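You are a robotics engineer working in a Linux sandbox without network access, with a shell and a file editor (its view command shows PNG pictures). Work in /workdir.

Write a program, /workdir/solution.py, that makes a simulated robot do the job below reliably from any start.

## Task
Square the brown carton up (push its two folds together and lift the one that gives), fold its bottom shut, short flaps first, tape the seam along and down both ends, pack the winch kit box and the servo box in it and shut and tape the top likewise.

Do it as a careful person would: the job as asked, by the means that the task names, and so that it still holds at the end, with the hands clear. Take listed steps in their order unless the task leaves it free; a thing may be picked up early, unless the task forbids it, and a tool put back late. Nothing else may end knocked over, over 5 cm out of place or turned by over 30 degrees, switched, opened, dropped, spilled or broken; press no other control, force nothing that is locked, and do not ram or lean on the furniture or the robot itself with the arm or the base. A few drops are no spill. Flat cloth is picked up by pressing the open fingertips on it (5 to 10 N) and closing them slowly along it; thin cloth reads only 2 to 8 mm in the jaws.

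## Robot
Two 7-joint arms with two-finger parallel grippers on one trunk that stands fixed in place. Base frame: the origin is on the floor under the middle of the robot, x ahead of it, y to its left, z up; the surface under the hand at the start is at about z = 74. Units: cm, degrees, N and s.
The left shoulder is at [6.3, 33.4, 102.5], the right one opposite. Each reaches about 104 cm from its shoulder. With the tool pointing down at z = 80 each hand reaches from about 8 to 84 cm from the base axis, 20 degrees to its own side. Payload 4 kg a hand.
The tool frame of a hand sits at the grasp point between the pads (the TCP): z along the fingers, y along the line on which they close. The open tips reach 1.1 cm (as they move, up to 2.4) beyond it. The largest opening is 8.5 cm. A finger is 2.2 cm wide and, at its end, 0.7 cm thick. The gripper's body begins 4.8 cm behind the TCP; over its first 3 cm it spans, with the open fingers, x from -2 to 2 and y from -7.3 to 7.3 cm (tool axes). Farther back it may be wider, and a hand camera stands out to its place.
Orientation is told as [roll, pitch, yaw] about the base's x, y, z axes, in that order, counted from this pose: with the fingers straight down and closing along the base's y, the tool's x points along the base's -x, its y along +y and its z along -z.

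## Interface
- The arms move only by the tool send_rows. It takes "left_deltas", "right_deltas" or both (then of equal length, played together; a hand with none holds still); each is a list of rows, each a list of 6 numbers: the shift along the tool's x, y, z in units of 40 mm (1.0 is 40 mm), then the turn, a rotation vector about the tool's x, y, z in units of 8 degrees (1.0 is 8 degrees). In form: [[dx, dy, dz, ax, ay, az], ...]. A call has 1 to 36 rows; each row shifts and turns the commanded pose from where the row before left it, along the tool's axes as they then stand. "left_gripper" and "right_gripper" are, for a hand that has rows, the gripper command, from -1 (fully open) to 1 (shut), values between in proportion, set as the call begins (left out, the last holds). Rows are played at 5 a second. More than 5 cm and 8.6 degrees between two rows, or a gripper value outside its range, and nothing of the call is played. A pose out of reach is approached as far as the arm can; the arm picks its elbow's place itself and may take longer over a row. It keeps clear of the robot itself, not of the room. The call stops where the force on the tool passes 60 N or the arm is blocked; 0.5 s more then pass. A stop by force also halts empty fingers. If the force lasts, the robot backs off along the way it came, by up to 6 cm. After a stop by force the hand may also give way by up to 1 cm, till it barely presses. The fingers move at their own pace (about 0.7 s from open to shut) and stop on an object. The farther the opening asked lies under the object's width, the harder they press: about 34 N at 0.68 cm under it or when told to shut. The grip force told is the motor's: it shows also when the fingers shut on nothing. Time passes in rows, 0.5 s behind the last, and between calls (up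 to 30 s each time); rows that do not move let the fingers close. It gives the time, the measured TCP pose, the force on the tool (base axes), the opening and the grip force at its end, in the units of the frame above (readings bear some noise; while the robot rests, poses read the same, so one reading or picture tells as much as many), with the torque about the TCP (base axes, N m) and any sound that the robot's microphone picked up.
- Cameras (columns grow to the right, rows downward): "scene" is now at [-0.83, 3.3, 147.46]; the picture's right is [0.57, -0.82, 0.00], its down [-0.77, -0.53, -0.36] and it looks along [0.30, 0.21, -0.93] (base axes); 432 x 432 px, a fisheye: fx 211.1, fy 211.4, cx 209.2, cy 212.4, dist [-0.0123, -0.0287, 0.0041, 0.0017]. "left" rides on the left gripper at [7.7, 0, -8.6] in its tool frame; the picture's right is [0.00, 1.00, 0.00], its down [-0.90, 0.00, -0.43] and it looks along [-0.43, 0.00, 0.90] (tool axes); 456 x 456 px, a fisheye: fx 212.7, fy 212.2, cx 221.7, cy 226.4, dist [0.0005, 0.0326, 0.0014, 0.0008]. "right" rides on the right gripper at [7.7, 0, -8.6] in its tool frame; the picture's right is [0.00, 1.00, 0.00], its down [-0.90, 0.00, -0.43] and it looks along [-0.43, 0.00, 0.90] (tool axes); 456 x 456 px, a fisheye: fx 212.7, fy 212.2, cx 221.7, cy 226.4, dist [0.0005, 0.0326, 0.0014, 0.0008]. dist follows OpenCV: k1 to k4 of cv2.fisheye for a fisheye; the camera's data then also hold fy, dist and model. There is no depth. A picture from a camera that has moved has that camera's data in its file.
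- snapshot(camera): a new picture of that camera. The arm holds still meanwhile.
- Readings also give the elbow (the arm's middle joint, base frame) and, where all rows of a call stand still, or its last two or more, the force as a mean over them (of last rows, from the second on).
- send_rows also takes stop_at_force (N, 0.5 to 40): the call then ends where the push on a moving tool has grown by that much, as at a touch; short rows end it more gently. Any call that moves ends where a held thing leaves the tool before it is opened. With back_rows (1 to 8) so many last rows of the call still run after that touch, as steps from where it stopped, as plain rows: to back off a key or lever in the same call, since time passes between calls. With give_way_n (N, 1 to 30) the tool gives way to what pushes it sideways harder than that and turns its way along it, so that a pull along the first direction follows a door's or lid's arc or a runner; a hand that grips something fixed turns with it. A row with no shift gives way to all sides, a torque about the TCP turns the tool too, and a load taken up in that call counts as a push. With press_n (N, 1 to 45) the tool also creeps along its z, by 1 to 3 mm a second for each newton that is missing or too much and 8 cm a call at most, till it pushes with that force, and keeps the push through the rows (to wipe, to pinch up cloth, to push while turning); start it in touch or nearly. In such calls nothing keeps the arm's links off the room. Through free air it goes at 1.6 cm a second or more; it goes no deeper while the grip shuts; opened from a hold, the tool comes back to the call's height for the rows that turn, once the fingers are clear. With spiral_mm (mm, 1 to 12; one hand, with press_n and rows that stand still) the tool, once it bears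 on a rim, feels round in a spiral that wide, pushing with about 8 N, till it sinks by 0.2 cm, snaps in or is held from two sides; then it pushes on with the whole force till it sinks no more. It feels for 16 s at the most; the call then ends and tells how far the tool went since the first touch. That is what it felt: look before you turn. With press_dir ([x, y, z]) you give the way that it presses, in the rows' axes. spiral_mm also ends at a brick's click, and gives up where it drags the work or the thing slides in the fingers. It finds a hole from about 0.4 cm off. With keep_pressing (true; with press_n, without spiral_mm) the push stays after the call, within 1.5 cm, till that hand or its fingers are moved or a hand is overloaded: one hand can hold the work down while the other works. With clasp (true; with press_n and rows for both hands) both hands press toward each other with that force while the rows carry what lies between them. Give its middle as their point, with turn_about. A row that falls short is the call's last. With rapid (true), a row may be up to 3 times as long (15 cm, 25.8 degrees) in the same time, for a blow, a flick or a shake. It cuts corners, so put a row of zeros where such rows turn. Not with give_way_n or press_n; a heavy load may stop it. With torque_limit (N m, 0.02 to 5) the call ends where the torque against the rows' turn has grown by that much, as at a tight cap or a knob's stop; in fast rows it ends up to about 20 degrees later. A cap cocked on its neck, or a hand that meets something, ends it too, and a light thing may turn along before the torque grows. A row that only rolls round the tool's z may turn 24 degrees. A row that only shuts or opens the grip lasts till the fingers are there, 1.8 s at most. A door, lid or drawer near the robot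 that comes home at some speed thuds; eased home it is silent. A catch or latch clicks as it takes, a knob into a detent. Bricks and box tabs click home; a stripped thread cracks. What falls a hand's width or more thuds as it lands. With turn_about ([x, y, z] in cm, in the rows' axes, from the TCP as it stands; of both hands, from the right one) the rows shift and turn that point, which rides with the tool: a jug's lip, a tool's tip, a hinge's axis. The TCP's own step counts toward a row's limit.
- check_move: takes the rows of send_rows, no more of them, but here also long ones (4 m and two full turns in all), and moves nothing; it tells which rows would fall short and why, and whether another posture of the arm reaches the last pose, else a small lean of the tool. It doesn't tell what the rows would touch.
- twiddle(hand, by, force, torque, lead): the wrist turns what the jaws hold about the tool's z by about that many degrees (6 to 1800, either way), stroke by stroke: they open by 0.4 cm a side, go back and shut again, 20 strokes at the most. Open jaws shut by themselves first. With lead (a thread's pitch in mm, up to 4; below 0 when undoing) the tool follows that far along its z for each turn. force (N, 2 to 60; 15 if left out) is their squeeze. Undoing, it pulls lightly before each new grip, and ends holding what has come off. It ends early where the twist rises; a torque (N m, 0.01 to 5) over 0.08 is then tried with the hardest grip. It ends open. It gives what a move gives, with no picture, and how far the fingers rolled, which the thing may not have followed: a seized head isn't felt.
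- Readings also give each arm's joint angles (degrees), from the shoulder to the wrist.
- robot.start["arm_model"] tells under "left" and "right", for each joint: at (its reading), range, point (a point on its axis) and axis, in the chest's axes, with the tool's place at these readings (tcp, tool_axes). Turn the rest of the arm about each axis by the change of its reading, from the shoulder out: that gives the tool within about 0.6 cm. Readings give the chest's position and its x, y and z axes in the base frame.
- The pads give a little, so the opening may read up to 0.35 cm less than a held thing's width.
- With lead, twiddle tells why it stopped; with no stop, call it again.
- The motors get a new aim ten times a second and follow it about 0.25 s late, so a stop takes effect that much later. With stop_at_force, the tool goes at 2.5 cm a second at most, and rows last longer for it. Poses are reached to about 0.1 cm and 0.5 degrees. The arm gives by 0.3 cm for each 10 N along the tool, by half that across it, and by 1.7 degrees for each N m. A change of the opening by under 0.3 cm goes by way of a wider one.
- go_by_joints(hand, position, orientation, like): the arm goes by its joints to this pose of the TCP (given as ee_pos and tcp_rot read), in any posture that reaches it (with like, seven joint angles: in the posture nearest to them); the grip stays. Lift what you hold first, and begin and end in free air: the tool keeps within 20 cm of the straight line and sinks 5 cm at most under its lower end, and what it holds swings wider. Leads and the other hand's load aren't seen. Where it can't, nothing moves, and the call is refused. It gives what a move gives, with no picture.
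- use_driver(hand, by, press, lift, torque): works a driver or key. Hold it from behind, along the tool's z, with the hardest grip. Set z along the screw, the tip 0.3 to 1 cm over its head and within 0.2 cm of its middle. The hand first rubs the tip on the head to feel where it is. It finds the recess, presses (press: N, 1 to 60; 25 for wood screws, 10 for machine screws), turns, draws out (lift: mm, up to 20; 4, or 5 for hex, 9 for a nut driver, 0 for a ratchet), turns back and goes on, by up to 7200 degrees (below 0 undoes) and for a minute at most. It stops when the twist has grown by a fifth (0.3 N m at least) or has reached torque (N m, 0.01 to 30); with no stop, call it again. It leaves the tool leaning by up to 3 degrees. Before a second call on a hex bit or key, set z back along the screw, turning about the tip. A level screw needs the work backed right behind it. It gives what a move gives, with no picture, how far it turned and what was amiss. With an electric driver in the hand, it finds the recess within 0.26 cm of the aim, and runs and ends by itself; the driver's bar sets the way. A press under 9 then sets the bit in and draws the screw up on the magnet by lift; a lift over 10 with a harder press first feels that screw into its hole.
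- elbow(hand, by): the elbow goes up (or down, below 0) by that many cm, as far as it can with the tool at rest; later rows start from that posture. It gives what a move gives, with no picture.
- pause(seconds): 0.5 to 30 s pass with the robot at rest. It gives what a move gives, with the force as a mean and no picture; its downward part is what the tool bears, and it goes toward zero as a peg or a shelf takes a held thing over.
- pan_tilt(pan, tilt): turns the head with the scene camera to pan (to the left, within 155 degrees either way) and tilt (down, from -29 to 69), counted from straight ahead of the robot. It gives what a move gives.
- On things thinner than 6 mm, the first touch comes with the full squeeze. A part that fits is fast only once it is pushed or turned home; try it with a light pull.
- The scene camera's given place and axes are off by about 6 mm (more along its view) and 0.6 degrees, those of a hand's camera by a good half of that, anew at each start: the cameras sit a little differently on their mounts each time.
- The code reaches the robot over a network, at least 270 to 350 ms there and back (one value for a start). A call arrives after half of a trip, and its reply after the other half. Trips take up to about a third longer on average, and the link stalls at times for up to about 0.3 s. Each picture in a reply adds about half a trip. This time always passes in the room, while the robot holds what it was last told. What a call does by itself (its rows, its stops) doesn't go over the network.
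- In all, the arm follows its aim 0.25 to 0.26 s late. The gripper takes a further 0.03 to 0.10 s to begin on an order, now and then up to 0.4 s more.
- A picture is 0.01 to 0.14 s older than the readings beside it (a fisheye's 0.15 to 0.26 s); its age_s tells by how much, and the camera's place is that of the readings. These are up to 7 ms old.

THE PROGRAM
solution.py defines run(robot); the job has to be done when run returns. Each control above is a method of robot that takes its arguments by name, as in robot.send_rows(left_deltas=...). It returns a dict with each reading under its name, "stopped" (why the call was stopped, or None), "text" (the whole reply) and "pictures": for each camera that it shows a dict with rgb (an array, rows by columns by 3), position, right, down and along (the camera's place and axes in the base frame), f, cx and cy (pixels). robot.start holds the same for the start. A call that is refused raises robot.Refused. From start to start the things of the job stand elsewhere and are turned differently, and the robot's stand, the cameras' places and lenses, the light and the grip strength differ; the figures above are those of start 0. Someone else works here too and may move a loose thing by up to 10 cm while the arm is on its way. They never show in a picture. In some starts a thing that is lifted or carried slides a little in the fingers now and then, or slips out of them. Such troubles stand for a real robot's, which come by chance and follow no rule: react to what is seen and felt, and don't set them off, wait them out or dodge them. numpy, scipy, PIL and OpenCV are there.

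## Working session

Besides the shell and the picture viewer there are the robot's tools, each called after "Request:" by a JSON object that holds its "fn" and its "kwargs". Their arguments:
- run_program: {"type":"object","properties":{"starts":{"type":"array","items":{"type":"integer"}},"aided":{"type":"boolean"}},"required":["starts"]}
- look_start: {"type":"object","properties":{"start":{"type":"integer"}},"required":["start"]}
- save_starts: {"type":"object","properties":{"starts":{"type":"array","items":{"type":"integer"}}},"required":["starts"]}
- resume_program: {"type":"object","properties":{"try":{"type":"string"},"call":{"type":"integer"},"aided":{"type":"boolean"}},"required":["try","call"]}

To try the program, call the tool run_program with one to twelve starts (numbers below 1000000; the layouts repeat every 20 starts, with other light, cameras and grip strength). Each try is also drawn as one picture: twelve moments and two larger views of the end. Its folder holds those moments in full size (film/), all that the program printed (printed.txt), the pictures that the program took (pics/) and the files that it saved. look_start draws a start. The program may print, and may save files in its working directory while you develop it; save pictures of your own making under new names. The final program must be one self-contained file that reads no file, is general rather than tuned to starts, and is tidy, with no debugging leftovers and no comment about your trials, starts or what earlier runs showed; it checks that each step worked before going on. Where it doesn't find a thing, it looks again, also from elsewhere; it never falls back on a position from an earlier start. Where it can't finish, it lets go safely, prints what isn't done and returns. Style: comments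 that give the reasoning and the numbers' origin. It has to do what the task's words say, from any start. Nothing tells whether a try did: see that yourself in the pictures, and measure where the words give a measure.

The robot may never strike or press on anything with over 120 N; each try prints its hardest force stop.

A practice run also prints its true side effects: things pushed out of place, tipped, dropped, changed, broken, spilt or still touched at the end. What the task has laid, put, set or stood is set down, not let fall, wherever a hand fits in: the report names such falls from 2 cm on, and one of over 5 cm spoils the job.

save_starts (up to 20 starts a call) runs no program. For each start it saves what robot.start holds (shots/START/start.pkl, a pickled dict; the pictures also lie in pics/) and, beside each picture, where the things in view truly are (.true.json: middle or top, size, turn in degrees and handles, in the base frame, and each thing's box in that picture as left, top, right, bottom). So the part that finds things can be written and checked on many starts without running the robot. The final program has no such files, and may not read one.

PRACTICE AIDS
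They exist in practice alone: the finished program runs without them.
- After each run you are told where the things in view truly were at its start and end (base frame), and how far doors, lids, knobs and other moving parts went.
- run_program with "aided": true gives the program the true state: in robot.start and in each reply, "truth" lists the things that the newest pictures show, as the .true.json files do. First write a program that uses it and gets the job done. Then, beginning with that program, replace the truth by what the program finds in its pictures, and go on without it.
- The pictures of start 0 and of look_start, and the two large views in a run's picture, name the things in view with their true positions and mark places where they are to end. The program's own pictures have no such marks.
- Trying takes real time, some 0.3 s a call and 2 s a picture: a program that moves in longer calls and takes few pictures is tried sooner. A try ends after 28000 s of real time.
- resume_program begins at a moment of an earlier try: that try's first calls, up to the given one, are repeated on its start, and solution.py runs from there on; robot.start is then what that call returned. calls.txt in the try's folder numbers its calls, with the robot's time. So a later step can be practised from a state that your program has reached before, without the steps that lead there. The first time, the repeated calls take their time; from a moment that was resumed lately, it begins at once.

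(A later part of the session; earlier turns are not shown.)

```bash
cd /workdir && sed -n 1,450p src/p6*.py
```

```text
# ------------------------------------------------------------------- the job

class Job:
    """The steps. Each checks its own result, and each can be begun again after a mishap."""

    def __init__(self, robot):
        self.hands = Hands(robot)
        self.eyes = Eyes(self.hands)
        self.tries = 0                # how often the present step has failed
        self.pan = None
        self.edge = None              # x of the table's front edge
        self.bench = None             # where the carton is worked on
        self.carton = None
        self.forms = {0: flat_carton()}   # how the carton may look now, by what each look means
        self.form = 0
        self.on_flaps = True          # it stands on its open flaps, bottom up
        self.boxes = {}               # the places of those not yet packed
        self.gun = self.gun_home = None
        self.put_back = None          # puts down what a hand holds
        self.pushes = 0               # how often the flat carton's folds have been pushed
        self.taped = False            # the present seam has its strip

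    # ---- looking

    def watch_pose(self, hand):
        """Up at the side, where the camera sees the carton past the fingers."""
        ahead = (0, -7, 6)[self.tries % 3]
        return Pose(self.bench.point(up=34) + vec(ahead, 24 * SIDE[hand], 0),
                    leaning(-SIDE[hand] * Y, 40))

    def turn_head(self):
        """Each new try looks from elsewhere."""
        pan = (-10, 12, -32)[self.tries % 3]
        if pan != self.pan:
            self.hands.call("pan_tilt", pan=pan, tilt=55)
            self.pan = pan

    def watch(self, *hands):
        self.turn_head()
        self.hands.reach({hand: [self.watch_pose(hand)] for hand in hands or BOTH})

    def withdraw(self, by, height=31):
        """Each hand moves off by its shift and rises over the flaps."""
        goals = {}
        for hand, shift in by.items():
            off = shifted(self.hands.aim[hand], shift)
            goals[hand] = [off, Pose(at_height(off.p, max(off.p[2], TABLE + height)), off.R)]
        self.hands.move(goals, step=3)

    def find(self, forms, guess, least, sight):
        """Looks near a thing's last place, then on the whole table; gives its form and place."""
        for near in [guess, None] if guess else [None]:
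            fits = {form: sight.fit(shape, near) if near else sight.search(shape)
                    for form, shape in forms.items()}
            form = max(fits, key=lambda form: fits[form].evidence * abs(fits[form].share))
            if fits[form].share >= least:
                return form, fits[form].place
        raise Trouble(f"the {forms[form].name} is not seen as it should be")

    def find_carton(self, guess=None, sight=None):
        guess = guess or self.carton
        self.form, place = self.find(self.forms, guess, 0.6, sight or self.eyes.look())
        self.carton = place.turned_near(guess.yaw if guess else 90)
        return self.carton

    def find_box(self, box, sight):
        name = box.shape.name
        self.boxes[name] = self.find({0: box.shape}, self.boxes.get(name), 0.15, sight)[1]
        return self.boxes[name]

    def find_gun(self, sight):
        self.gun = self.find({0: GUN}, self.gun, 0.45, sight)[1]
        return self.gun

    def still_there(self, *cameras):
        """A last look before touching the carton: somebody may have moved it meanwhile."""
        before = self.carton
        now = self.find_carton(sight=self.eyes.look(*cameras))
        if now.distance(before) > 1.5 or abs(now.yaw - before.yaw) > 6:
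            raise Trouble("the carton has been moved")

    def overview(self):
        """The whole table, seen from the head and from a hand high over each end."""
        self.turn_head()
        ahead, aside = ((40, 0), (50, -10), (34, 7))[self.tries % 3]
        self.hands.reach({LEFT: [Pose(vec(ahead, 26 + aside, TABLE + 32), leaning(-Y, 12))],
                          RIGHT: [Pose(vec(ahead, -48 - aside, TABLE + 32), leaning(Y, 12))]})
        return self.eyes.look()

    def survey(self):
        sight = self.overview()
        self.eyes.align_scene(sight, self.forms[0], self.find_carton(sight=sight))
        self.find_carton(sight=sight)
        self.find_gun(sight)
        for box in (WINCH, SERVO):
            self.find_box(box, sight)
        self.edge = sight.table_edge()
        # Near the edge, for the gun needs room behind the carton; nearer than 41 the arm
        # folds up too far. The carton needs 24 cm from its middle to the gun's to turn round.
        self.bench = Place(float(np.clip(self.edge + 20, 41, 45)), max(-14.0, self.gun.y + 24), 90.0)

    # ---- the boxes

    def box_grasp(self, box, place, ahead=0.0):
        """Across the box, 2.2 cm down its sides; its middle lies ahead toward the camera."""
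        return putting(place.point(up=box.height - 2.2), frame(-Z, place.along),
                       vec(ahead, 0, tip_length(box.width)))

    def pick(self, box, ahead, onward):
        """Takes a box with the left hand; onward gives the later poses for a grasp's place."""
        hands, name = self.hands, box.shape.name

        def plan(place):
            grasp = self.box_grasp(box, place, ahead)
            # From aside, on a side within easy reach, the camera sees the box without glare.
            aside = min((8 * place.along, 12 * place.across, -12 * place.across),
                        key=lambda by: np.linalg.norm(grasp.p + by - self.bench.point(along=40)))
            return [shifted(grasp, 14 * Z + aside), grasp] + onward(place)

        for _ in range(4):
            seen = self.boxes[name]
            place = max((seen.turned_near(0), seen.turned_near(180)),
                        key=lambda way: hands.lasting(LEFT, plan(way))[0] + 12 * cos(way.yaw))
            hands.reach({LEFT: plan(place)}, {LEFT: box.width + 2.4})
            if self.find_box(box, self.eyes.look("scene", LEFT)).distance(seen) < 2.5:
                break
        place = self.boxes[name].turned_near(place.yaw)
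        grasp = self.box_grasp(box, place, ahead)
        hands.move({LEFT: [shifted(grasp, 10 * Z), shifted(grasp, 4 * Z)]})
        if hands.move({LEFT: grasp}, step=0.5, stop_at_force=5):
            raise Trouble(f"a finger met the {name}")
        # The fingers would not feel a late shift along the box. The carton has 1.5 cm to spare.
        shift = self.find_box(box, self.eyes.look("scene", LEFT)).point() - place.point()
        if abs(shift @ place.along) > 1.2:
            raise Trouble(f"the {name} has been moved")
        # A box that has been dropped may lie on its narrow side.
        self.grip(LEFT, (box.height - 0.5, box.width + 0.5), name)

        def put_back():
            here = hands.aim[LEFT]
            hands.move({LEFT: [Pose(at_height(pose.p, TABLE + 26), pose.R) for pose in (here, grasp)]
                        + [shifted(grasp, 6 * Z)]}, step=3)
            self.set_down(LEFT, grasp, box.width + 2)

        self.put_back = put_back
        return place

    def grip(self, hand, widths, name):
        self.hands.jaws({hand: SHUT})
        if not widths[0] < self.hands.gap(hand) < widths[1]:
            raise Trouble(f"the {name} is not in the fingers")
        self.hands.loaded.add(hand)

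    def set_down(self, hand, pose, gap):
        """Lowers the load till it bears, and lets go. One that has slid in the fingers or tipped
        hangs up to 4 cm lower, and a firmer push sets it level."""
        hands = self.hands
        hands.move({hand: shifted(pose, 5 * Z)}, step=0.5, stop_at_force=5)
        if hands.pose(hand).p[2] > pose.p[2] + 5.5:
            raise Trouble("something is in the way of setting down")
        hands.move({hand: shifted(pose, 0.8 * Z)}, step=0.3, stop_at_force=8)
        if hands.force(hand)[2] < 4:
            hands.move({hand: shifted(pose, -1.2 * Z)}, step=0.15, stop_at_force=3)
        hands.loaded.discard(hand)
        hands.jaws({hand: gap})

    def free_spot(self, box, zone):
        """The nearest place on bare table where the box and the fingers round it have room."""
        here = self.boxes[box.shape.name]
        grid = level_grid((self.edge, self.bench.x + 19), (self.bench.y, 42), TABLE, 1.0)
        free = np.any([np.isin(view.classes(grid), (PLAIN, BRIGHT, SHADE))
                       for view in self.eyes.look("scene", LEFT).views], axis=0).astype(np.uint8)
        other = next(place for place in self.boxes.values() if place is not here)
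        for shape, value in ((outline(here, box.length / 2 + 2, box.width / 2 + 2), 1),
                             (outline(other, WINCH.length / 2, WINCH.width / 2), 0), (zone, 0)):
            cv2.fillConvexPoly(free, np.rint(shape - grid[0, 0, :2]).astype(np.int32)[:, ::-1], value)
        room = cv2.distanceTransform(np.pad(free, 1), cv2.DIST_L2, 5)[1:-1, 1:-1]
        lack = np.maximum(box.length / 2 + 3 - room, 0)
        cost = 30 * lack + np.linalg.norm(grid - here.point(), axis=2)
        x, y, _ = grid[np.unravel_index(cost.argmin(), cost.shape)]
        return Place(x, y, here.yaw)

    def make_room(self):
        """Sets the boxes aside where they lie in the way of the flat carton or the left finger."""
        goal = self.flat_goal()
        shapes = [outline(place, FOLD + 1, TUBE + 1) for place in glide(self.carton, goal, 5)[1:]]
        zone = cv2.convexHull(np.vstack(shapes + [outline(goal, FOLD + 5, 4)]))[:, 0]
        for box in (WINCH, SERVO):
            name = box.shape.name
            if not cv2.intersectConvexConvex(
                    zone, outline(self.boxes[name], box.length / 2, box.width / 2))[0]:
                continue
            spot = self.free_spot(box, zone)
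            place = self.pick(box, 0, lambda way: [self.box_grasp(box, spot._replace(yaw=way.yaw))])
            start, end = (self.box_grasp(box, at._replace(yaw=place.yaw)) for at in (place, spot))
            self.hands.move({LEFT: [shifted(start, 6 * Z), shifted(end, 6 * Z)]}, step=2)
            self.set_down(LEFT, end, box.width + 2)
            self.boxes[name] = spot
            self.withdraw({LEFT: 5 * Z}, 17)
            self.watch(LEFT)

    # ---- squaring up

    def flat_goal(self):
        """Flat, it needs more room: the gun's roll stands 7 cm out from the gun's middle, and
        the half-open hand takes 8 cm between that and the fold."""
        return self.bench._replace(y=max(self.bench.y + 1.5, self.gun.y + FOLD + 16.5))

    def lay_straight(self):
        """Slides the flat carton to the bench under two fingertips."""
        hands, goal = self.hands, self.flat_goal()

        def tips(hand, place, up):
            out = outward(place, hand, "short")
            return putting(place.point(up=up) + 12 * out, leaning(-out, 0), TIP)

        for _ in range(4):
            if self.carton.distance(goal) < 2 and abs(self.carton.yaw - goal.yaw) < 4:
                return
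            hands.reach({hand: [tips(hand, self.carton, 18), tips(hand, self.carton, 1),
                                tips(hand, goal, 1)] for hand in BOTH}, dict.fromkeys(BOTH, SHUT))
            self.still_there()
            start = self.carton
            hands.move({hand: tips(hand, start, 3) for hand in BOTH})
            hands.move({hand: tips(hand, start, 0.5) for hand in BOTH}, step=0.3, stop_at_force=3)
            hands.play({hand: [hands.aim[hand]] * 4 for hand in BOTH}, press_n=11)
            hands.follow({hand: [tips(hand, place, 1) for place in glide(start, goal, 30)]
                          for hand in BOTH}, press_n=11)
            self.withdraw(dict.fromkeys(BOTH, 2 * Z), 18)
            self.find_carton(guess=goal)
        raise Trouble("the flat carton did not follow")

    def push_fold(self, hand, way, *stages):
        """Feels for the fold, then pushes it in and lifts it: a rise and a force for each stage."""
        hands = self.hands
        if not hands.shift({hand: 5 * way}, step=0.3, stop_at_force=4):
            raise Trouble("the carton's fold was not felt")
        for rise, force in stages:
            here = hands.aim[hand]
            hands.press(hand, between(here, shifted(here, rise * Z), 0.25), way, force)
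            # On its arc the fold comes in by 2 cm at most.
            if (hands.pose(hand).p - here.p) @ way > 4:
                raise Trouble("the fold slipped off the finger")

    def break_creases(self, tube, lifter, backer):
        """One fingertip backs a fold; the other hand pushes the opposite fold in and lifts it."""
        hands, way, back = self.hands, tube.way, tube.backing(0)
        push = putting(tube.fold - way * (2 * FOLD + 2) + 0.87 * Z, leaning(way, 7), TIP_EDGE)
        astride = shifted(tube.lifting(7), -2 * way)
        hands.reach({lifter: [shifted(push, 17 * Z), push, astride, tube.lifting(70),
                              tube.lifting(135)],
                     backer: [shifted(back, 17 * Z), back, tube.backing(70)] + tube.clearing()},
                    dict.fromkeys(BOTH, SHUT))
        self.still_there()
        down = {backer: shifted(back, 1.2 * way), lifter: push}
        hands.move({hand: shifted(pose, 2.5 * Z) for hand, pose in down.items()})
        if hands.move(down, step=0.4, stop_at_force=6) and hands.pose(backer).p[2] > back.p[2] + 0.3:
            raise Trouble("a finger came down on the carton")
        hands.move({backer: back, lifter: push}, step=0.5)
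        self.pushes += 1
        # The creases break at about 25 N, and only under an upright finger; once they are open,
        # a light push keeps the fold on it. Let go, the fold stays some 3 cm up.
        self.push_fold(lifter, way, (2.5, 28), (3.5, 8))
        hands.shift({lifter: -2.5 * Z - 2.5 * way}, step=0.7)
        hands.move({lifter: [shifted(hands.aim[lifter], 4 * Z), shifted(astride, 6 * Z)]},
                   {lifter: Opening.GAP})
        if hands.move({lifter: astride}, step=0.5, stop_at_force=12):
            raise Trouble("the fingers did not get astride the fold")
        self.push_fold(lifter, way, (4.3, 9))

    def square_up(self):
        """Card springs back: only when bent on to about 135 degrees does the tube rest square."""
        hands, angle = self.hands, self.form
        if angle >= 80:
            return
        if angle == 0:
            self.make_room()
            self.lay_straight()
            # Which fold gives does not show; if one has twice refused, the other is tried.
            self.carton = self.carton.turned_near(-90 if self.pushes % 3 == 2 else 90)
        way = self.carton.along
        backer, lifter = BOTH if way[1] > 0 else BOTH[::-1]
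        if angle == 0:
            tube = Opening(self.carton.point(FOLD), way)
            self.break_creases(tube, lifter, backer)
        else:
            tube = Opening(self.carton.point(LENGTH / 2 + Opening.drawn(angle)), way)
            ready = {backer: shifted(tube.backing(angle), 1.5 * way),
                     lifter: shifted(tube.lifting(angle - 12), Z - way)}
            hands.reach({backer: [shifted(ready[backer], 22 * Z), ready[backer]] + tube.clearing(),
                         lifter: [shifted(ready[lifter], 14 * Z), ready[lifter], tube.lifting(135)]},
                        {backer: SHUT, lifter: Opening.GAP})
            self.still_there()
            hands.move(ready, step=1.5)
        self.forms = {0: flat_carton(), **{a: lying_carton(a) for a in (25, 45, 62, 74, 90)}}
        self.carton = Place(*(tube.fold - 19 * way)[:2], self.carton.yaw)
        angles = np.arange(max(angle - 6, 24), 113, 2.5)
        if hands.move({backer: list(map(tube.backing, angles)),
                       lifter: list(map(tube.lifting, angles))}, stop_at_force=25):
            raise Trouble("the carton did not open")
        aside, above = tube.clearing()
        hands.play({lifter: [tube.lifting(a) for a in range(113, 121)],
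                    backer: between(hands.aim[backer], aside, 0.8)})
        hands.move({backer: above})
        hands.play({lifter: [tube.lifting(a) for a in np.arange(121, 141, 1.2)]}, stop_at_force=12)
        hands.move({lifter: [tube.lifting(a) for a in range(130, 84, -2)]})
        self.withdraw({lifter: 3 * Z - 2 * way, backer: 2 * way}, 26)
        self.watch()
        self.find_carton()
        if self.form < 80:
            raise Trouble(f"the carton sprang back to {self.form} degrees")

    # ---- turning

    def carry(self, walls, heights, goal, roll, grips, arrived=lambda: None):
        """Clasps the carton between two walls, rolls it in the air and sets it down at goal.

        The hands begin and end at the two heights; grips gives each hand's first roll and sway.
        """
        hands, start = self.hands, self.carton
        half = (WIDTH if walls == "long" else LENGTH) / 2 + CARD / 2

        def pose(hand, place, up, rolled, clear=0.0):
            first, sway = grips[hand]
            return clasp_pose(place.point(up=up), outward(place, LEFT, walls), hand,
                              half + clear, first + rolled, sway)

        # No corner is more than 16 cm from the axis of a roll.
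        high = 17.5 if roll else heights[0] + 1.5
        way = ([(place, up, 0) for place, up in zip(glide(start, goal, 10),
                                                    np.linspace(heights[0], high, 10))]
               + [(goal, high, part) for part in np.linspace(0, roll, abs(roll) // 5 + 1)[1:]]
               + [(goal, up, roll) for up in np.r_[np.linspace(high, heights[1] + 1, 7),
                                                   heights[1] + vec(0.7, 0.4, 0.15, -0.1)]])
        off = [(goal, heights[1], roll, 3), (goal, 27, roll, 4)]
        hands.reach({hand: [pose(hand, *stage) for stage in
                            [(start, 27, 0, 3), way[0] + (3,)] + way[::4] + off]
                     for hand in (RIGHT, LEFT)}, dict.fromkeys(BOTH, CLASP_GAP))
        self.still_there()
        hands.move({hand: pose(hand, *way[0], 3) for hand in BOTH}, step=2.5)
        hands.move({hand: pose(hand, *way[0], -1.5) for hand in BOTH}, step=0.4, stop_at_force=2.5)
        hands.play({hand: [hands.aim[hand]] * 4 for hand in BOTH}, clasp=True, press_n=8)
        spans = [np.linalg.norm(at(LEFT).p - at(RIGHT).p)
                 for at in (hands.pose, lambda hand: pose(hand, *way[0]))]
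        if abs(spans[0] - spans[1]) > 1.5:
            raise Trouble("the carton is not between the hands")
        paths = {hand: [pose(hand, *stage) for stage in way] for hand in BOTH}
        try:
            hands.follow(paths, clasp=True, press_n=8)
        except Trouble:
            last = nearest(paths[RIGHT], hands.pose(RIGHT))
            hands.follow({hand: path[last::-1] for hand, path in paths.items()},
                         clasp=True, press_n=8)
            raise
        self.carton = goal
        arrived()
        hands.shift({hand: 3 * outward(goal, hand, walls) for hand in BOTH}, step=0.7)
        hands.move({hand: pose(hand, *off[1]) for hand in BOTH}, step=3)
        self.watch()
        self.find_carton()

    def expect(self, short=0.0, long=0.0):
        """From now on the standing carton's upper flaps are folded by these angles."""
        self.forms = {"standing": standing_carton(self.on_flaps, short, long)}

    def stand_up(self):
        """A quarter turn stands the tube on one end's flaps, with the other end's flaps up."""
        if self.form != "standing":
            self.forms = {"lying": lying_carton(), "standing": standing_carton(True)}
            self.carry("short", (WIDTH / 2, TUBE), self.bench, 90, LEVEL_CLASP)
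        if self.form != "standing":
            raise Trouble("the carton does not stand")
        self.expect()

    def turn_over(self):
        """Half a turn onto the taped bottom, square to the robot. Held 2.5 cm from the open
        rim, it starts and ends high enough for the hands."""
        def arrived():
            self.on_flaps = False
            self.expect()

        if self.on_flaps:
            self.carry("long", (FLAP + 2.5, rim_height(False) - 2.5),
                       self.bench._replace(yaw=0), -180,
                       {LEFT: (220, 28), RIGHT: (180, 10)}, arrived)

    def seam_place(self):
        """At the top the hand works 7 cm lower, which takes more room behind and less before."""
        nearer = 0 if self.on_flaps else np.clip(self.bench.x - self.edge - 17.5, 0, 3)
        return self.bench._replace(x=self.bench.x - nearer, yaw=SEAM_YAW)

    def swivel(self, goal):
        """Turns the standing carton on the spot by a long flap, so both hands face a flap."""
        # The flap in hand goes between the side that faces the robot and the right side.
        hands, start = self.hands, self.carton.turned_near(-40)

        def pinch(place):
            return Pose(place.point(0, -WIDTH / 2, rim_height(self.on_flaps) + 4.5),
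                        frame(-Z, place.along))

        path = [pinch(place) for place in glide(start, goal, 30)]
        hands.reach({RIGHT: [shifted(path[0], 12 * Z)] + path[::4]}, {RIGHT: 5.5})
        self.still_there()
        hands.move({RIGHT: shifted(path[0], 6 * Z)})
        if hands.move({RIGHT: path[0]}, step=0.5, stop_at_force=4):
            raise Trouble("a finger met the flap's edge")
        hands.jaws({RIGHT: SHUT})
        hands.play({RIGHT: path})
        self.carton = goal
        hands.jaws({RIGHT: 4})
        self.withdraw({RIGHT: 7 * Z})
        self.watch()
        if abs(self.find_carton().yaw - goal.yaw) > 8 or self.carton.distance(goal) > 3:
            raise Trouble("the carton did not follow")

    # ---- flaps

    def fold(self, walls, radius, leans, angle, rests):
        """Folds two opposite flaps at once, so that their pushes on the light carton cancel.

        rests gives the short and the long flaps' angles before and after, by these flaps' own.
        """
        hands, carton = self.hands, self.carton
        half = (WIDTH if walls == "long" else LENGTH) / 2
        rim = rim_height(self.on_flaps) + (0.1 if walls == "long" else -0.25)

        def poses(hand, angles, clear=0.0):
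            out = outward(carton, hand, walls)
            return [flap_pose(carton.point(up=rim) + out * half, -out, a, radius,
                              np.interp(a, [100, 165], leans), clear) for a in angles]

        ready = {hand: poses(hand, [0], 3)[0] for hand in BOTH}
        hands.reach({hand: [shifted(ready[hand], 9 * Z), ready[hand]] + poses(hand, [90, angle])
                     for hand in (RIGHT, LEFT)}, dict.fromkeys(BOTH, SHUT))
        self.still_there()
        self.forms = {key: standing_carton(self.on_flaps, *flaps) for key, flaps in rests.items()}
        hands.move(ready, step=2)
        angles = np.linspace(0, angle, int(angle / 4.6))
        jammed = hands.move({hand: poses(hand, angles) for hand in BOTH}, stop_at_force=14)
        reached = min(angles[nearest(poses(hand, angles), hands.pose(hand))] for hand in BOTH)
        # Back the way they came, as far as the flaps spring up.
        back = np.linspace(reached, max(reached - 70, 0), 10)
        hands.move({hand: poses(hand, back) for hand in BOTH})
        self.withdraw({hand: 3 * Z + 3 * outward(carton, hand, walls) for hand in BOTH})
        self.watch()
        self.find_carton()
        if jammed and reached < angle - 12 or not self.form:
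            raise Trouble(f"the {walls} flaps did not go down")
        self.expect(*rests[self.form])
```

```bash
cd /workdir && sed -n 451,890p src/p6*.py; cat src/z_run.py
```

```text
    def fold_short(self):
        """They spring back by 64 degrees; from 160 they rest flat, under the long flaps' way."""
        self.fold("short", 5.5, (20, 3), 171, {a: (a, 0) for a in (0, 95)})

    def fold_long(self):
        """They stop on the short flaps and spring back to 50 degrees."""
        self.fold("long", 5.0, (30, 30), 96, {a: (95, a) for a in (0, 45)})

    def spread_flaps(self):
        """Bends the long flaps outward: hand and camera are a little wider than the carton."""
        hands, carton = self.hands, self.carton

        def tip(hand, out, up):
            way = outward(carton, hand, "long")
            return putting(carton.point(up=rim_height(False) + up) + out * way, leaning(-way, 25), TIP)

        hands.reach({hand: [tip(hand, 8, 17), tip(hand, 4, 5), tip(hand, 8.7, 5)]
                     for hand in (RIGHT, LEFT)}, dict.fromkeys(BOTH, SHUT))
        self.still_there()
        hands.move({hand: tip(hand, 4, 9) for hand in BOTH})
        # Pushed out by 27 degrees, they rest at about 8 and give 1 cm a side.
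        hands.move({hand: [tip(hand, 4, 5), tip(hand, 8.7, 5), tip(hand, 5, 5), tip(hand, 5, 9)]
                    for hand in BOTH}, step=0.6)
        self.withdraw(dict.fromkeys(BOTH, 2 * Z))
        self.watch()
        self.expect(0, -6)
        self.find_carton()

    # ---- packing

    def pack(self, box, on):
        """Sets a box crosswise in the middle, where the short flaps can swing down past it."""
        hands = self.hands
        # The hand spans 5.5 cm behind the fingers and 8.4 toward the camera: centre that span.
        ahead = 1.45

        def inside(way):
            place = self.carton._replace(yaw=self.carton.yaw + 90).turned_near(way)
            pose = shifted(self.box_grasp(box, place, ahead), (CARD + on) * Z)
            return [Pose(at_height(pose.p, TABLE + 26), pose.R), pose]

        def carry(place):
            """Up and beside the carton. The camera then turns to the side that it is nearer to."""
            grasp = self.box_grasp(box, place, ahead)
            return ([shifted(grasp, 7 * Z), Pose(self.bench.point(along=27, up=26), grasp.R)]
                    + inside(math.copysign(90, wrap(place.yaw))))

        def packed():
            """Whether a patch of the box's colour, a quarter of its top, shows in the carton."""
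            sight = self.eyes.look()
            self.find_carton(sight=sight)
            return sight.colour_inside(box.shape.colour, self.carton) > box.length * box.width / 8

        if not (self.tries and packed()):
            place = self.pick(box, ahead, carry)
            hands.move({LEFT: carry(place)[:2]}, step=2)
            self.find_carton(sight=self.eyes.look("scene", RIGHT))
            over, down = carry(place)[2:]
            hands.move({LEFT: over}, step=2, turn=6)
            self.set_down(LEFT, down, box.width + 1.2)
            hands.move({LEFT: over}, step=1.5)
            self.withdraw({LEFT: 0 * Z})
            self.watch()
            if not packed():
                raise Trouble(f"the {box.shape.name} is not seen in the carton")

    # ---- the tape gun

    def seam(self):
        return Seam(self.carton, rim_height(self.on_flaps) + 0.3)

    def gun_path(self, poses, step, turn):
        return through(self.hands.aim[RIGHT], *map(holding, poses),
                       step=step, turn=turn, pivot=HELD_ROLLER)

    def steer(self, poses, step=3.0, turn=6.0, **options):
        """Moves the gun through these poses of its own."""
        return self.hands.play({RIGHT: self.gun_path(poses, step, turn)}, **options)

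    def over_seam(self):
        """Where the gun waits: 3 cm higher than the tips of the half-open flaps."""
        return self.seam().pose(10, 9, 84)

    def take_gun(self):
        hands, seam = self.hands, self.seam()
        for _ in range(4):
            seen = self.gun
            poses = raising(seen, self.bench) + [self.over_seam(), seam.pose(13, -5, 84),
                                                 seam.pose(-11, 1, 78), seam.pose(-12, -3, 44),
                                                 seam.pose(-13, -5, 55)]
            # Less aslant than at the grasp, the hand's camera sees the whole gun.
            above = Pose(seen.point(*GRASP) + 16 * Z, gun_axes(seen.yaw, -15) @ GRIP)
            hands.reach({RIGHT: [above] + list(map(holding, poses))}, {RIGHT: 5.5})
            if self.find_gun(self.eyes.look("scene", RIGHT)).distance(seen) < 2.5:
                break
        seen = self.gun
        flat, *rolled, hanging = raising(seen, self.bench)
        hands.move({RIGHT: Pose(seen.point(*GRASP) + 7 * Z, gun_axes(seen.yaw, -15) @ GRIP)})
        if self.find_gun(self.eyes.look("scene", RIGHT)).distance(seen) > 1.5:
            raise Trouble("the tape gun has been moved")
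        hands.move({RIGHT: shifted(holding(flat), 5 * Z)})
        if hands.move({RIGHT: holding(flat)}, step=0.5, stop_at_force=5):
            raise Trouble("a finger met the tape gun")
        self.grip(RIGHT, (HANDLE - 0.4, HANDLE + 0.4), "tape gun")
        self.gun_home = self.gun_home or seen
        self.put_back = self.put_gun_back
        seated = self.eyes.view(RIGHT)
        self.steer(rolled, 2, 4)
        self.steer([shifted(rolled[-1], 6 * Z), hanging])
        return seated

    def lift_gun(self):
        """Off the carton and up; tape that is not cut tears on the way."""
        seam, gun = self.seam(), held_gun(self.hands.pose(RIGHT))
        s, up = seam.where(gun)
        if abs((gun.p - seam.middle) @ seam.across) > 5 or up > 8:
            return
        self.hands.at_rest(RIGHT)
        slope = max(math.degrees(math.asin(-gun.R[2, 0])), 44)
        if up < 0 and abs(s) > LENGTH / 2 - 2:
            s += math.copysign(2.5, s)
            self.steer([seam.pose(s, up, slope), seam.pose(s, 2, slope)], 1.5, 4)
        self.steer([seam.pose(np.clip(s, -12, 15), 9, 80)], 1.5, 4)

    def put_gun_back(self):
        hands = self.hands
        flat, *rolled, hanging = raising(self.gun_home, self.bench)
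        here = held_gun(hands.pose(RIGHT))
        if np.linalg.norm((here.p - self.carton.point())[:2]) < 22:
            top = self.over_seam().p[2]
            self.steer([Pose(at_height(pose.p, top), pose.R) for pose in (here, hanging)])
        self.steer([shifted(rolled[-1], 8 * Z), shifted(rolled[-1], 4 * Z)])
        self.steer(rolled[-1:], 0.5, stop_at_force=4)
        self.steer(rolled[::-1] + [flat], 2, 4)
        hands.loaded.discard(RIGHT)
        self.gun = self.gun_home
        hands.jaws({RIGHT: 5.5})
        self.withdraw({RIGHT: 5 * Z}, 22)

    # ---- a dropped tape gun

    def find_fallen_gun(self):
        sight = self.overview()
        spot = sight.patch(fallen_gun(True))
        for aside in (-9, 9):
            self.hands.reach({RIGHT: [from_above(spot.point(-4, aside, 32), -X)]})
            sight.views.append(self.eyes.view(RIGHT))
        return sight.gun_at_rest()

    def come_down(self, plans, gap):
        """Lowers the right hand to the start of the plan that suits its arm best; gives the rest."""
        hands = self.hands
        above, first, *rest = max(([shifted(plan[0], 14 * Z)] + plan for plan in plans),
                                  key=lambda poses: hands.lasting(RIGHT, poses)[0])
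        hands.reach({RIGHT: [above, first, *rest]}, {RIGHT: gap})
        hands.move({RIGHT: shifted(first, 6 * Z)})
        if hands.move({RIGHT: first}, step=0.5, stop_at_force=5):
            raise Trouble("a finger met the tape gun")
        return rest

    def take_home(self, path, gap):
        """Carries the gun along the path and sets it down at its end."""
        def finish():
            hands.move({RIGHT: path[nearest(path[:-1], hands.pose(RIGHT)):-1]}, step=2.5, turn=6)
            self.set_down(RIGHT, path[-1], gap)
            self.withdraw({RIGHT: -9 * path[-1].R[:, 2]}, 22)

        hands, self.put_back = self.hands, finish
        hands.loaded.add(RIGHT)
        finish()

    def swing_gun_home(self, gun):
        """A flat gun, held lightly by its tail, swings between the pads. So it can be stood on
        its head, carried hanging and laid down with its plate below."""
        hands, home, yaw = self.hands, self.gun_home, heading_of(gun.R[:, 0])
        turn = wrap(home.yaw - yaw + (180 if gun.R[2, 2] < 0 else 0))
        tail = gun.p + gun.R @ TAIL
        # A leaning hand's lower fingertip has to stay clear of the table.
        tail[2] = max(tail[2], TABLE + 2.7 + 2.5 * np.hypot(*from_above(tail, X).R[:2, 2]))
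        up, down = tail_arc(tail, yaw), tail_arc(home.point(*TAIL) + 0.5 * Z, home.yaw)[::-1]
        up, down = up + [up[-1] + 6 * Z], [down[0] + 6 * Z] + down[:-3] + down[-1:]

        def plan(sign):
            # Leaning at first, the pads' friction tips the head to the side where it is to lie.
            return ([from_above(point, sign * heading(yaw)) for point in up]
                    + [Pose(point, frame(home.along * sin(lean) - Z * cos(lean), sign * heading(yaw + turn)))
                       for point, lean in zip(down, np.linspace(40, -10, len(down)))])

        path = self.come_down(map(plan, (1, -1)), 5.5)
        # This gives some 14 N, which carries its 4.4 N but cannot keep it from swinging.
        hands.jaws({RIGHT: HANDLE - 0.45})
        if not HANDLE - 0.25 < hands.gap(RIGHT) < HANDLE + 1.3:
            raise Trouble("the tape gun is not in the fingers")
        self.take_home(path, 5.5)

    def carry_gun_home(self, gun):
        """A gun on edge balances across its roll. It is turned well away from the carton and set
        down leaning by 45 degrees, twice what it takes to settle on its plate."""
        home, yaw, grip = self.gun_home, heading_of(gun.R[:, 0]), ROLL_RADIUS + 2.5
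        start, turn = gun.p + gun.R @ ROLL + 2.5 * Z, wrap(home.yaw - yaw)
        plate_side = math.copysign(1, gun.R[2, 1]) * home.across
        tilt = rot(np.cross(Z, plate_side), 45)
        end = home.point(*ROLL[:2]) - ROLL_RADIUS * plate_side + tilt @ (grip * Z - 2.5 * plate_side)
        spot = vec(end[0], min(end[1], self.bench.y - 32), TABLE + grip + 10)

        def plan(turn):
            # The camera is over the handle, for the roller stands higher than the roll.
            axes = [frame(-Z, -heading(yaw + by)) for by in np.linspace(0, turn, 5)]
            return [Pose(start, axes[0]), Pose(start + 10 * Z, axes[0]), *(Pose(spot, R) for R in axes),
                    Pose(end + 8 * Z, tilt @ axes[-1]), Pose(end, tilt @ axes[-1])]

        path = self.come_down(map(plan, (turn, turn - math.copysign(360, turn))), OPEN)
        self.grip(RIGHT, (4.4, 7), "tape gun")
        self.take_home(path, OPEN)

    def fetch_gun(self):
        """Sees to it that the gun lies on its plate, about where it was first found."""
        for _ in range(4):
            gun = self.find_fallen_gun()
            self.gun = Place(*gun.p[:2], heading_of(gun.R[:, 0]))
            if abs(gun.R[2, 2]) < 0.7:
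                self.carry_gun_home(gun)
            elif (gun.R[2, 2] < 0.95 or self.gun.distance(self.gun_home) > 12
                  or abs(wrap(self.gun.yaw - self.gun_home.yaw)) > 35):
                self.swing_gun_home(gun)
            else:
                return
        raise Trouble("the tape gun does not lie in its place")

    # ---- taping

    def hold_poses(self, seam):
        """Open left fingertips on the flaps, the hand leaning out of the gun's way: first a finger
        on each flap, near the seam's end; then both on the left flap, by its hinge; then away."""
        def hold(point, inward, lean, gap):
            pose = putting(point, leaning(inward, lean), vec(1.1, 0, tip_length(gap)))
            return Pose(pose.p, pose.R @ rot(Z, 180))

        aside = hold(seam.middle + 5.8 * seam.across, -seam.across, 35, 7)
        return [hold(seam.middle - 6.5 * seam.along, unit(seam.along - seam.across), 20, 8),
                aside, shifted(aside, 3 * Z), shifted(aside, 12 * Z + 10 * seam.across)]

    def roller(self, seam):
        return seam.where(held_gun(self.hands.pose(RIGHT)))

    def bear(self, seam, push, force, give):
        """Brings the roller to bear on a face that gives by so much; tells where it touched.

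        The push builds up by only 1 mm a second for each newton missing, and rolling off too
        early would tear the tape.
        """
        hands = self.hands
        if not hands.shift({RIGHT: 3.5 * push}, step=0.25, stop_at_force=2.5):
            raise Trouble("the roller did not meet the carton")
        touch = self.roller(seam)
        hands.press(RIGHT, [shifted(hands.aim[RIGHT], give * push)] * 14, push, force)
        return touch

    def roll(self, seam, s, up, slope, push, force, step=0.4):
        """Rolls to s or up, whichever is given, pressing the roller on along push.

        Tells whether the tape was heard to rip off its roll, which it does every 2.3 cm.
        """
        hands, now, before = self.hands, self.roller(seam), self.hands.count("rip")
        goal = seam.pose(now[0] if s is None else s, now[1] if up is None else up, slope)
        hands.press(RIGHT, self.gun_path([goal], step, 3), push, force)
        if (held_gun(hands.pose(RIGHT)).p - goal.p) @ push > 2.5 or hands.gap(RIGHT) > HANDLE + 0.8:
            raise Trouble("the roller has left its way")
        return hands.count("rip") > before

    def hold_flaps(self):
        """With the gun waiting behind the carton, the left hand presses both long flaps down."""
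        hands, seam = self.hands, self.seam()
        astride, aside, *leaving = self.hold_poses(seam)
        self.steer([self.over_seam(), seam.pose(15, 9, 86)])
        hands.reach({LEFT: [shifted(astride, 12 * Z + 18 * seam.across), shifted(astride, 12 * Z),
                            astride, aside, *leaving, self.watch_pose(LEFT)]}, {LEFT: 8})
        seen = self.carton
        self.still_there("scene", LEFT)
        # The roller has to stay within 1 cm of the seam: the mean of two looks errs less.
        self.carton = glide(seen, self.carton, 3)[1]
        astride = self.hold_poses(self.seam())[0]
        hands.move({LEFT: [shifted(astride, 12 * Z), shifted(astride, 6 * Z)]})
        hands.move({LEFT: astride}, step=0.4, stop_at_force=14)
        hands.press(LEFT, [hands.aim[LEFT]] * 4, -Z, 14, keep_pressing=True)

    def lay_strip(self):
        """One strip: up the far wall, along the seam toward the robot and down the near wall.

        Tape sticks where the roller presses with about 5 N, and bridges 2 cm without. Pushed
        across its length, the gun pries the fingers open (at 5 cm times the grip force), so it
        points at each face as nearly as the room round the carton allows.
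        """
        hands, seam = self.hands, self.seam()
        along, across, radius = seam.along, seam.across, ROLLER_RADIUS
        _, aside, *leaving = self.hold_poses(seam)
        self.steer([seam.pose(14.5, -1, 86), seam.pose(13.6, -LEG, 86)], 2)
        far = self.bear(seam, -along, 7, 0.6)[0] - radius
        if abs(far - LENGTH / 2) > 1.5:
            raise Trouble("the far wall is not where it was seen")
        near = far - LENGTH - CARD + 0.1
        # A tear at either very end of the strip does no harm.
        self.roll(seam, None, 0.8 - LEG, 86, -along, 7)
        hands.heard.clear()
        stuck = [self.roll(seam, None, -0.5, 86, -along, 7)]
        hands.shift({RIGHT: 2.8 * Z}, step=0.5)
        hands.at_rest(RIGHT)
        # It lands well inside the edge, or the push would squeeze it back off.
        self.steer([seam.pose(far - 1.3, 2.3, 82)], 0.5)
        self.bear(seam, -Z, 8, 0)
        self.roll(seam, far - 6.8, None, 82, -Z, 8, 0.6)

        # These 7 cm of tape hold the flaps, so the left hand can leave the seam.
        hands.jaws({LEFT: OPEN})
        hands.shift({LEFT: 5 * Z}, step=1.5)
        hands.move({LEFT: [shifted(hands.aim[LEFT], 12 * across + 3 * Z),
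                           shifted(aside, 5 * Z + 5 * across), shifted(aside, Z)]}, {LEFT: 7}, step=3)
        hands.press(LEFT, [hands.aim[LEFT]] * 7, -Z, 14, keep_pressing=True)
        hands.press(RIGHT, [hands.aim[RIGHT]] * 6, -Z, 8)
        # In three stretches, for a call tells of four sounds at most.
        stuck += [self.roll(seam, s, None, slope, -Z, 8, 0.6)
                  for s, slope in np.linspace((far - 6.8, 82), (near + 0.5, 78), 4)[1:]]

        # In a hop round the edge, past the lip that the long flaps' ends make there.
        top = self.roller(seam)[1] - radius
        hands.shift({RIGHT: 0.9 * Z}, step=0.5)
        hands.at_rest(RIGHT)
        for slope in (24, 29, 34, 39, 44):
            hop = [seam.pose(near - 1, top + 1.6, 50), seam.pose(near - 1.9, top + 0.3, slope),
                   seam.pose(near - 1.9, top - 1.4, slope)]
            if hands.reaches(RIGHT, self.gun_path(hop + [shifted(hop[-1], -4 * Z)], 2, 6)):
                break
        self.steer(hop, 1.5, 5)
        self.bear(seam, along, 7, 0.3)
        stuck.append(self.roll(seam, None, top + 0.8 - LEG, slope, along, 7))
        torn = hands.count("snap")
        self.roll(seam, None, top - LEG, slope, along, 7)

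        # At a slope of about 50 degrees the blade meets the wall and cuts.
        hands.heard.clear()
        for slope in (44, *range(49, 66, 4)):
            self.roll(seam, None, None, slope, along, 5, 1.0)
            if hands.count("snap"):
                self.taped = all(stuck) and not torn
                break
        self.lift_gun()
        hands.move({LEFT: leaving}, step=1.5)
        self.watch(LEFT)

    def tape(self):
        goal = self.seam_place()
        self.forms = {a: standing_carton(self.on_flaps, 95, a) for a in (45, 90)}
        if not self.tries:
            self.taped = False
        elif self.gun_home and (self.on_flaps or not self.taped):
            self.fetch_gun()
            self.watch()
            self.find_carton()
        if not self.taped:
            if self.carton.distance(goal) > 3 or abs(self.carton.yaw - goal.yaw) > 8:
                height = rim_height(self.on_flaps) - 2.5
                self.carry("long", (height, height), goal, 0, LEVEL_CLASP)
            seated = self.take_gun()
            self.hold_flaps()
            if swapped_share(seated, self.eyes.view(RIGHT)) > 0.25:
                raise Trouble("the tape gun has slid in the fingers")
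            self.lay_strip()
            self.put_gun_back()
            self.watch()
            self.find_carton()
        self.taped = self.taped and self.form == 90
        if not self.taped:
            raise Trouble("the strip of tape is not whole")
        self.expect(95, 90)

    # ---- the whole

    def steps(self):
        def shut(end):
            return [(f"fold the {end}'s short flaps", self.fold_short),
                    ("turn the seam toward the robot", lambda: self.swivel(self.seam_place())),
                    (f"fold the {end}'s long flaps", self.fold_long),
                    (f"tape the {end}", self.tape)]

        return ([("find the things", self.survey), ("square the carton up", self.square_up),
                 ("stand the carton up", self.stand_up)]
                + shut("bottom")
                + [("turn the carton over", self.turn_over), ("spread the flaps", self.spread_flaps),
                   ("pack the winch kit box", lambda: self.pack(WINCH, 0.0)),
                   ("pack the servo box", lambda: self.pack(SERVO, WINCH.height)),
                   ("turn the short flaps toward the hands",
                    lambda: self.swivel(self.bench._replace(yaw=-90)))]
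                + shut("top"))

    def let_go(self):
        """Brings both hands clear from wherever a step broke off; a load is put down first."""
        hands = self.hands
        if RIGHT in hands.loaded:
            self.lift_gun()
        for hand in sorted(set(BOTH) - hands.loaded):
            if hands.gap(hand) > 0.15 and hands.reading[hand + "_grip_force"] > 5:
                hands.jaws({hand: min(hands.gap(hand) + 2, OPEN)})
            self.withdraw({hand: -4 * hands.pose(hand).R[:, 2]})
        if hands.loaded:
            self.put_back()
        if self.bench:
            self.watch()

    def attempt(self, step):
        """Does a step; after a mishap it clears the hands, looks afresh and begins again."""
        for self.tries in range(TRIES):
            try:
                if self.tries and self.bench:
                    self.let_go()
                    self.find_carton()
                step()
                return True
            except Trouble as trouble:
                print(f"Trouble: {trouble}.")
        return False

    def give_up(self):
        """Leaves the hands empty and clear; what cannot be put back is set down where it is."""
        hands = self.hands
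        with suppress(Trouble):
            return self.let_go()
        for hand in sorted(hands.loaded):
            with suppress(Trouble):
                hands.move({hand: Pose(at_height(hands.aim[hand].p, TABLE + 3), hands.aim[hand].R)},
                           step=0.5, stop_at_force=5)
                hands.loaded.discard(hand)
                hands.jaws({hand: OPEN})
        with suppress(Trouble):
            self.withdraw({hand: 3 * Z for hand in BOTH})


def run(robot):
    job = Job(robot)
    steps = job.steps()
    for done, (_, step) in enumerate(steps):
        if not job.attempt(step):
            job.give_up()
            print("Not done: " + "; ".join(name for name, _ in steps[done:]) + ".")
            return
    print("Done: the carton is packed and taped.")
```

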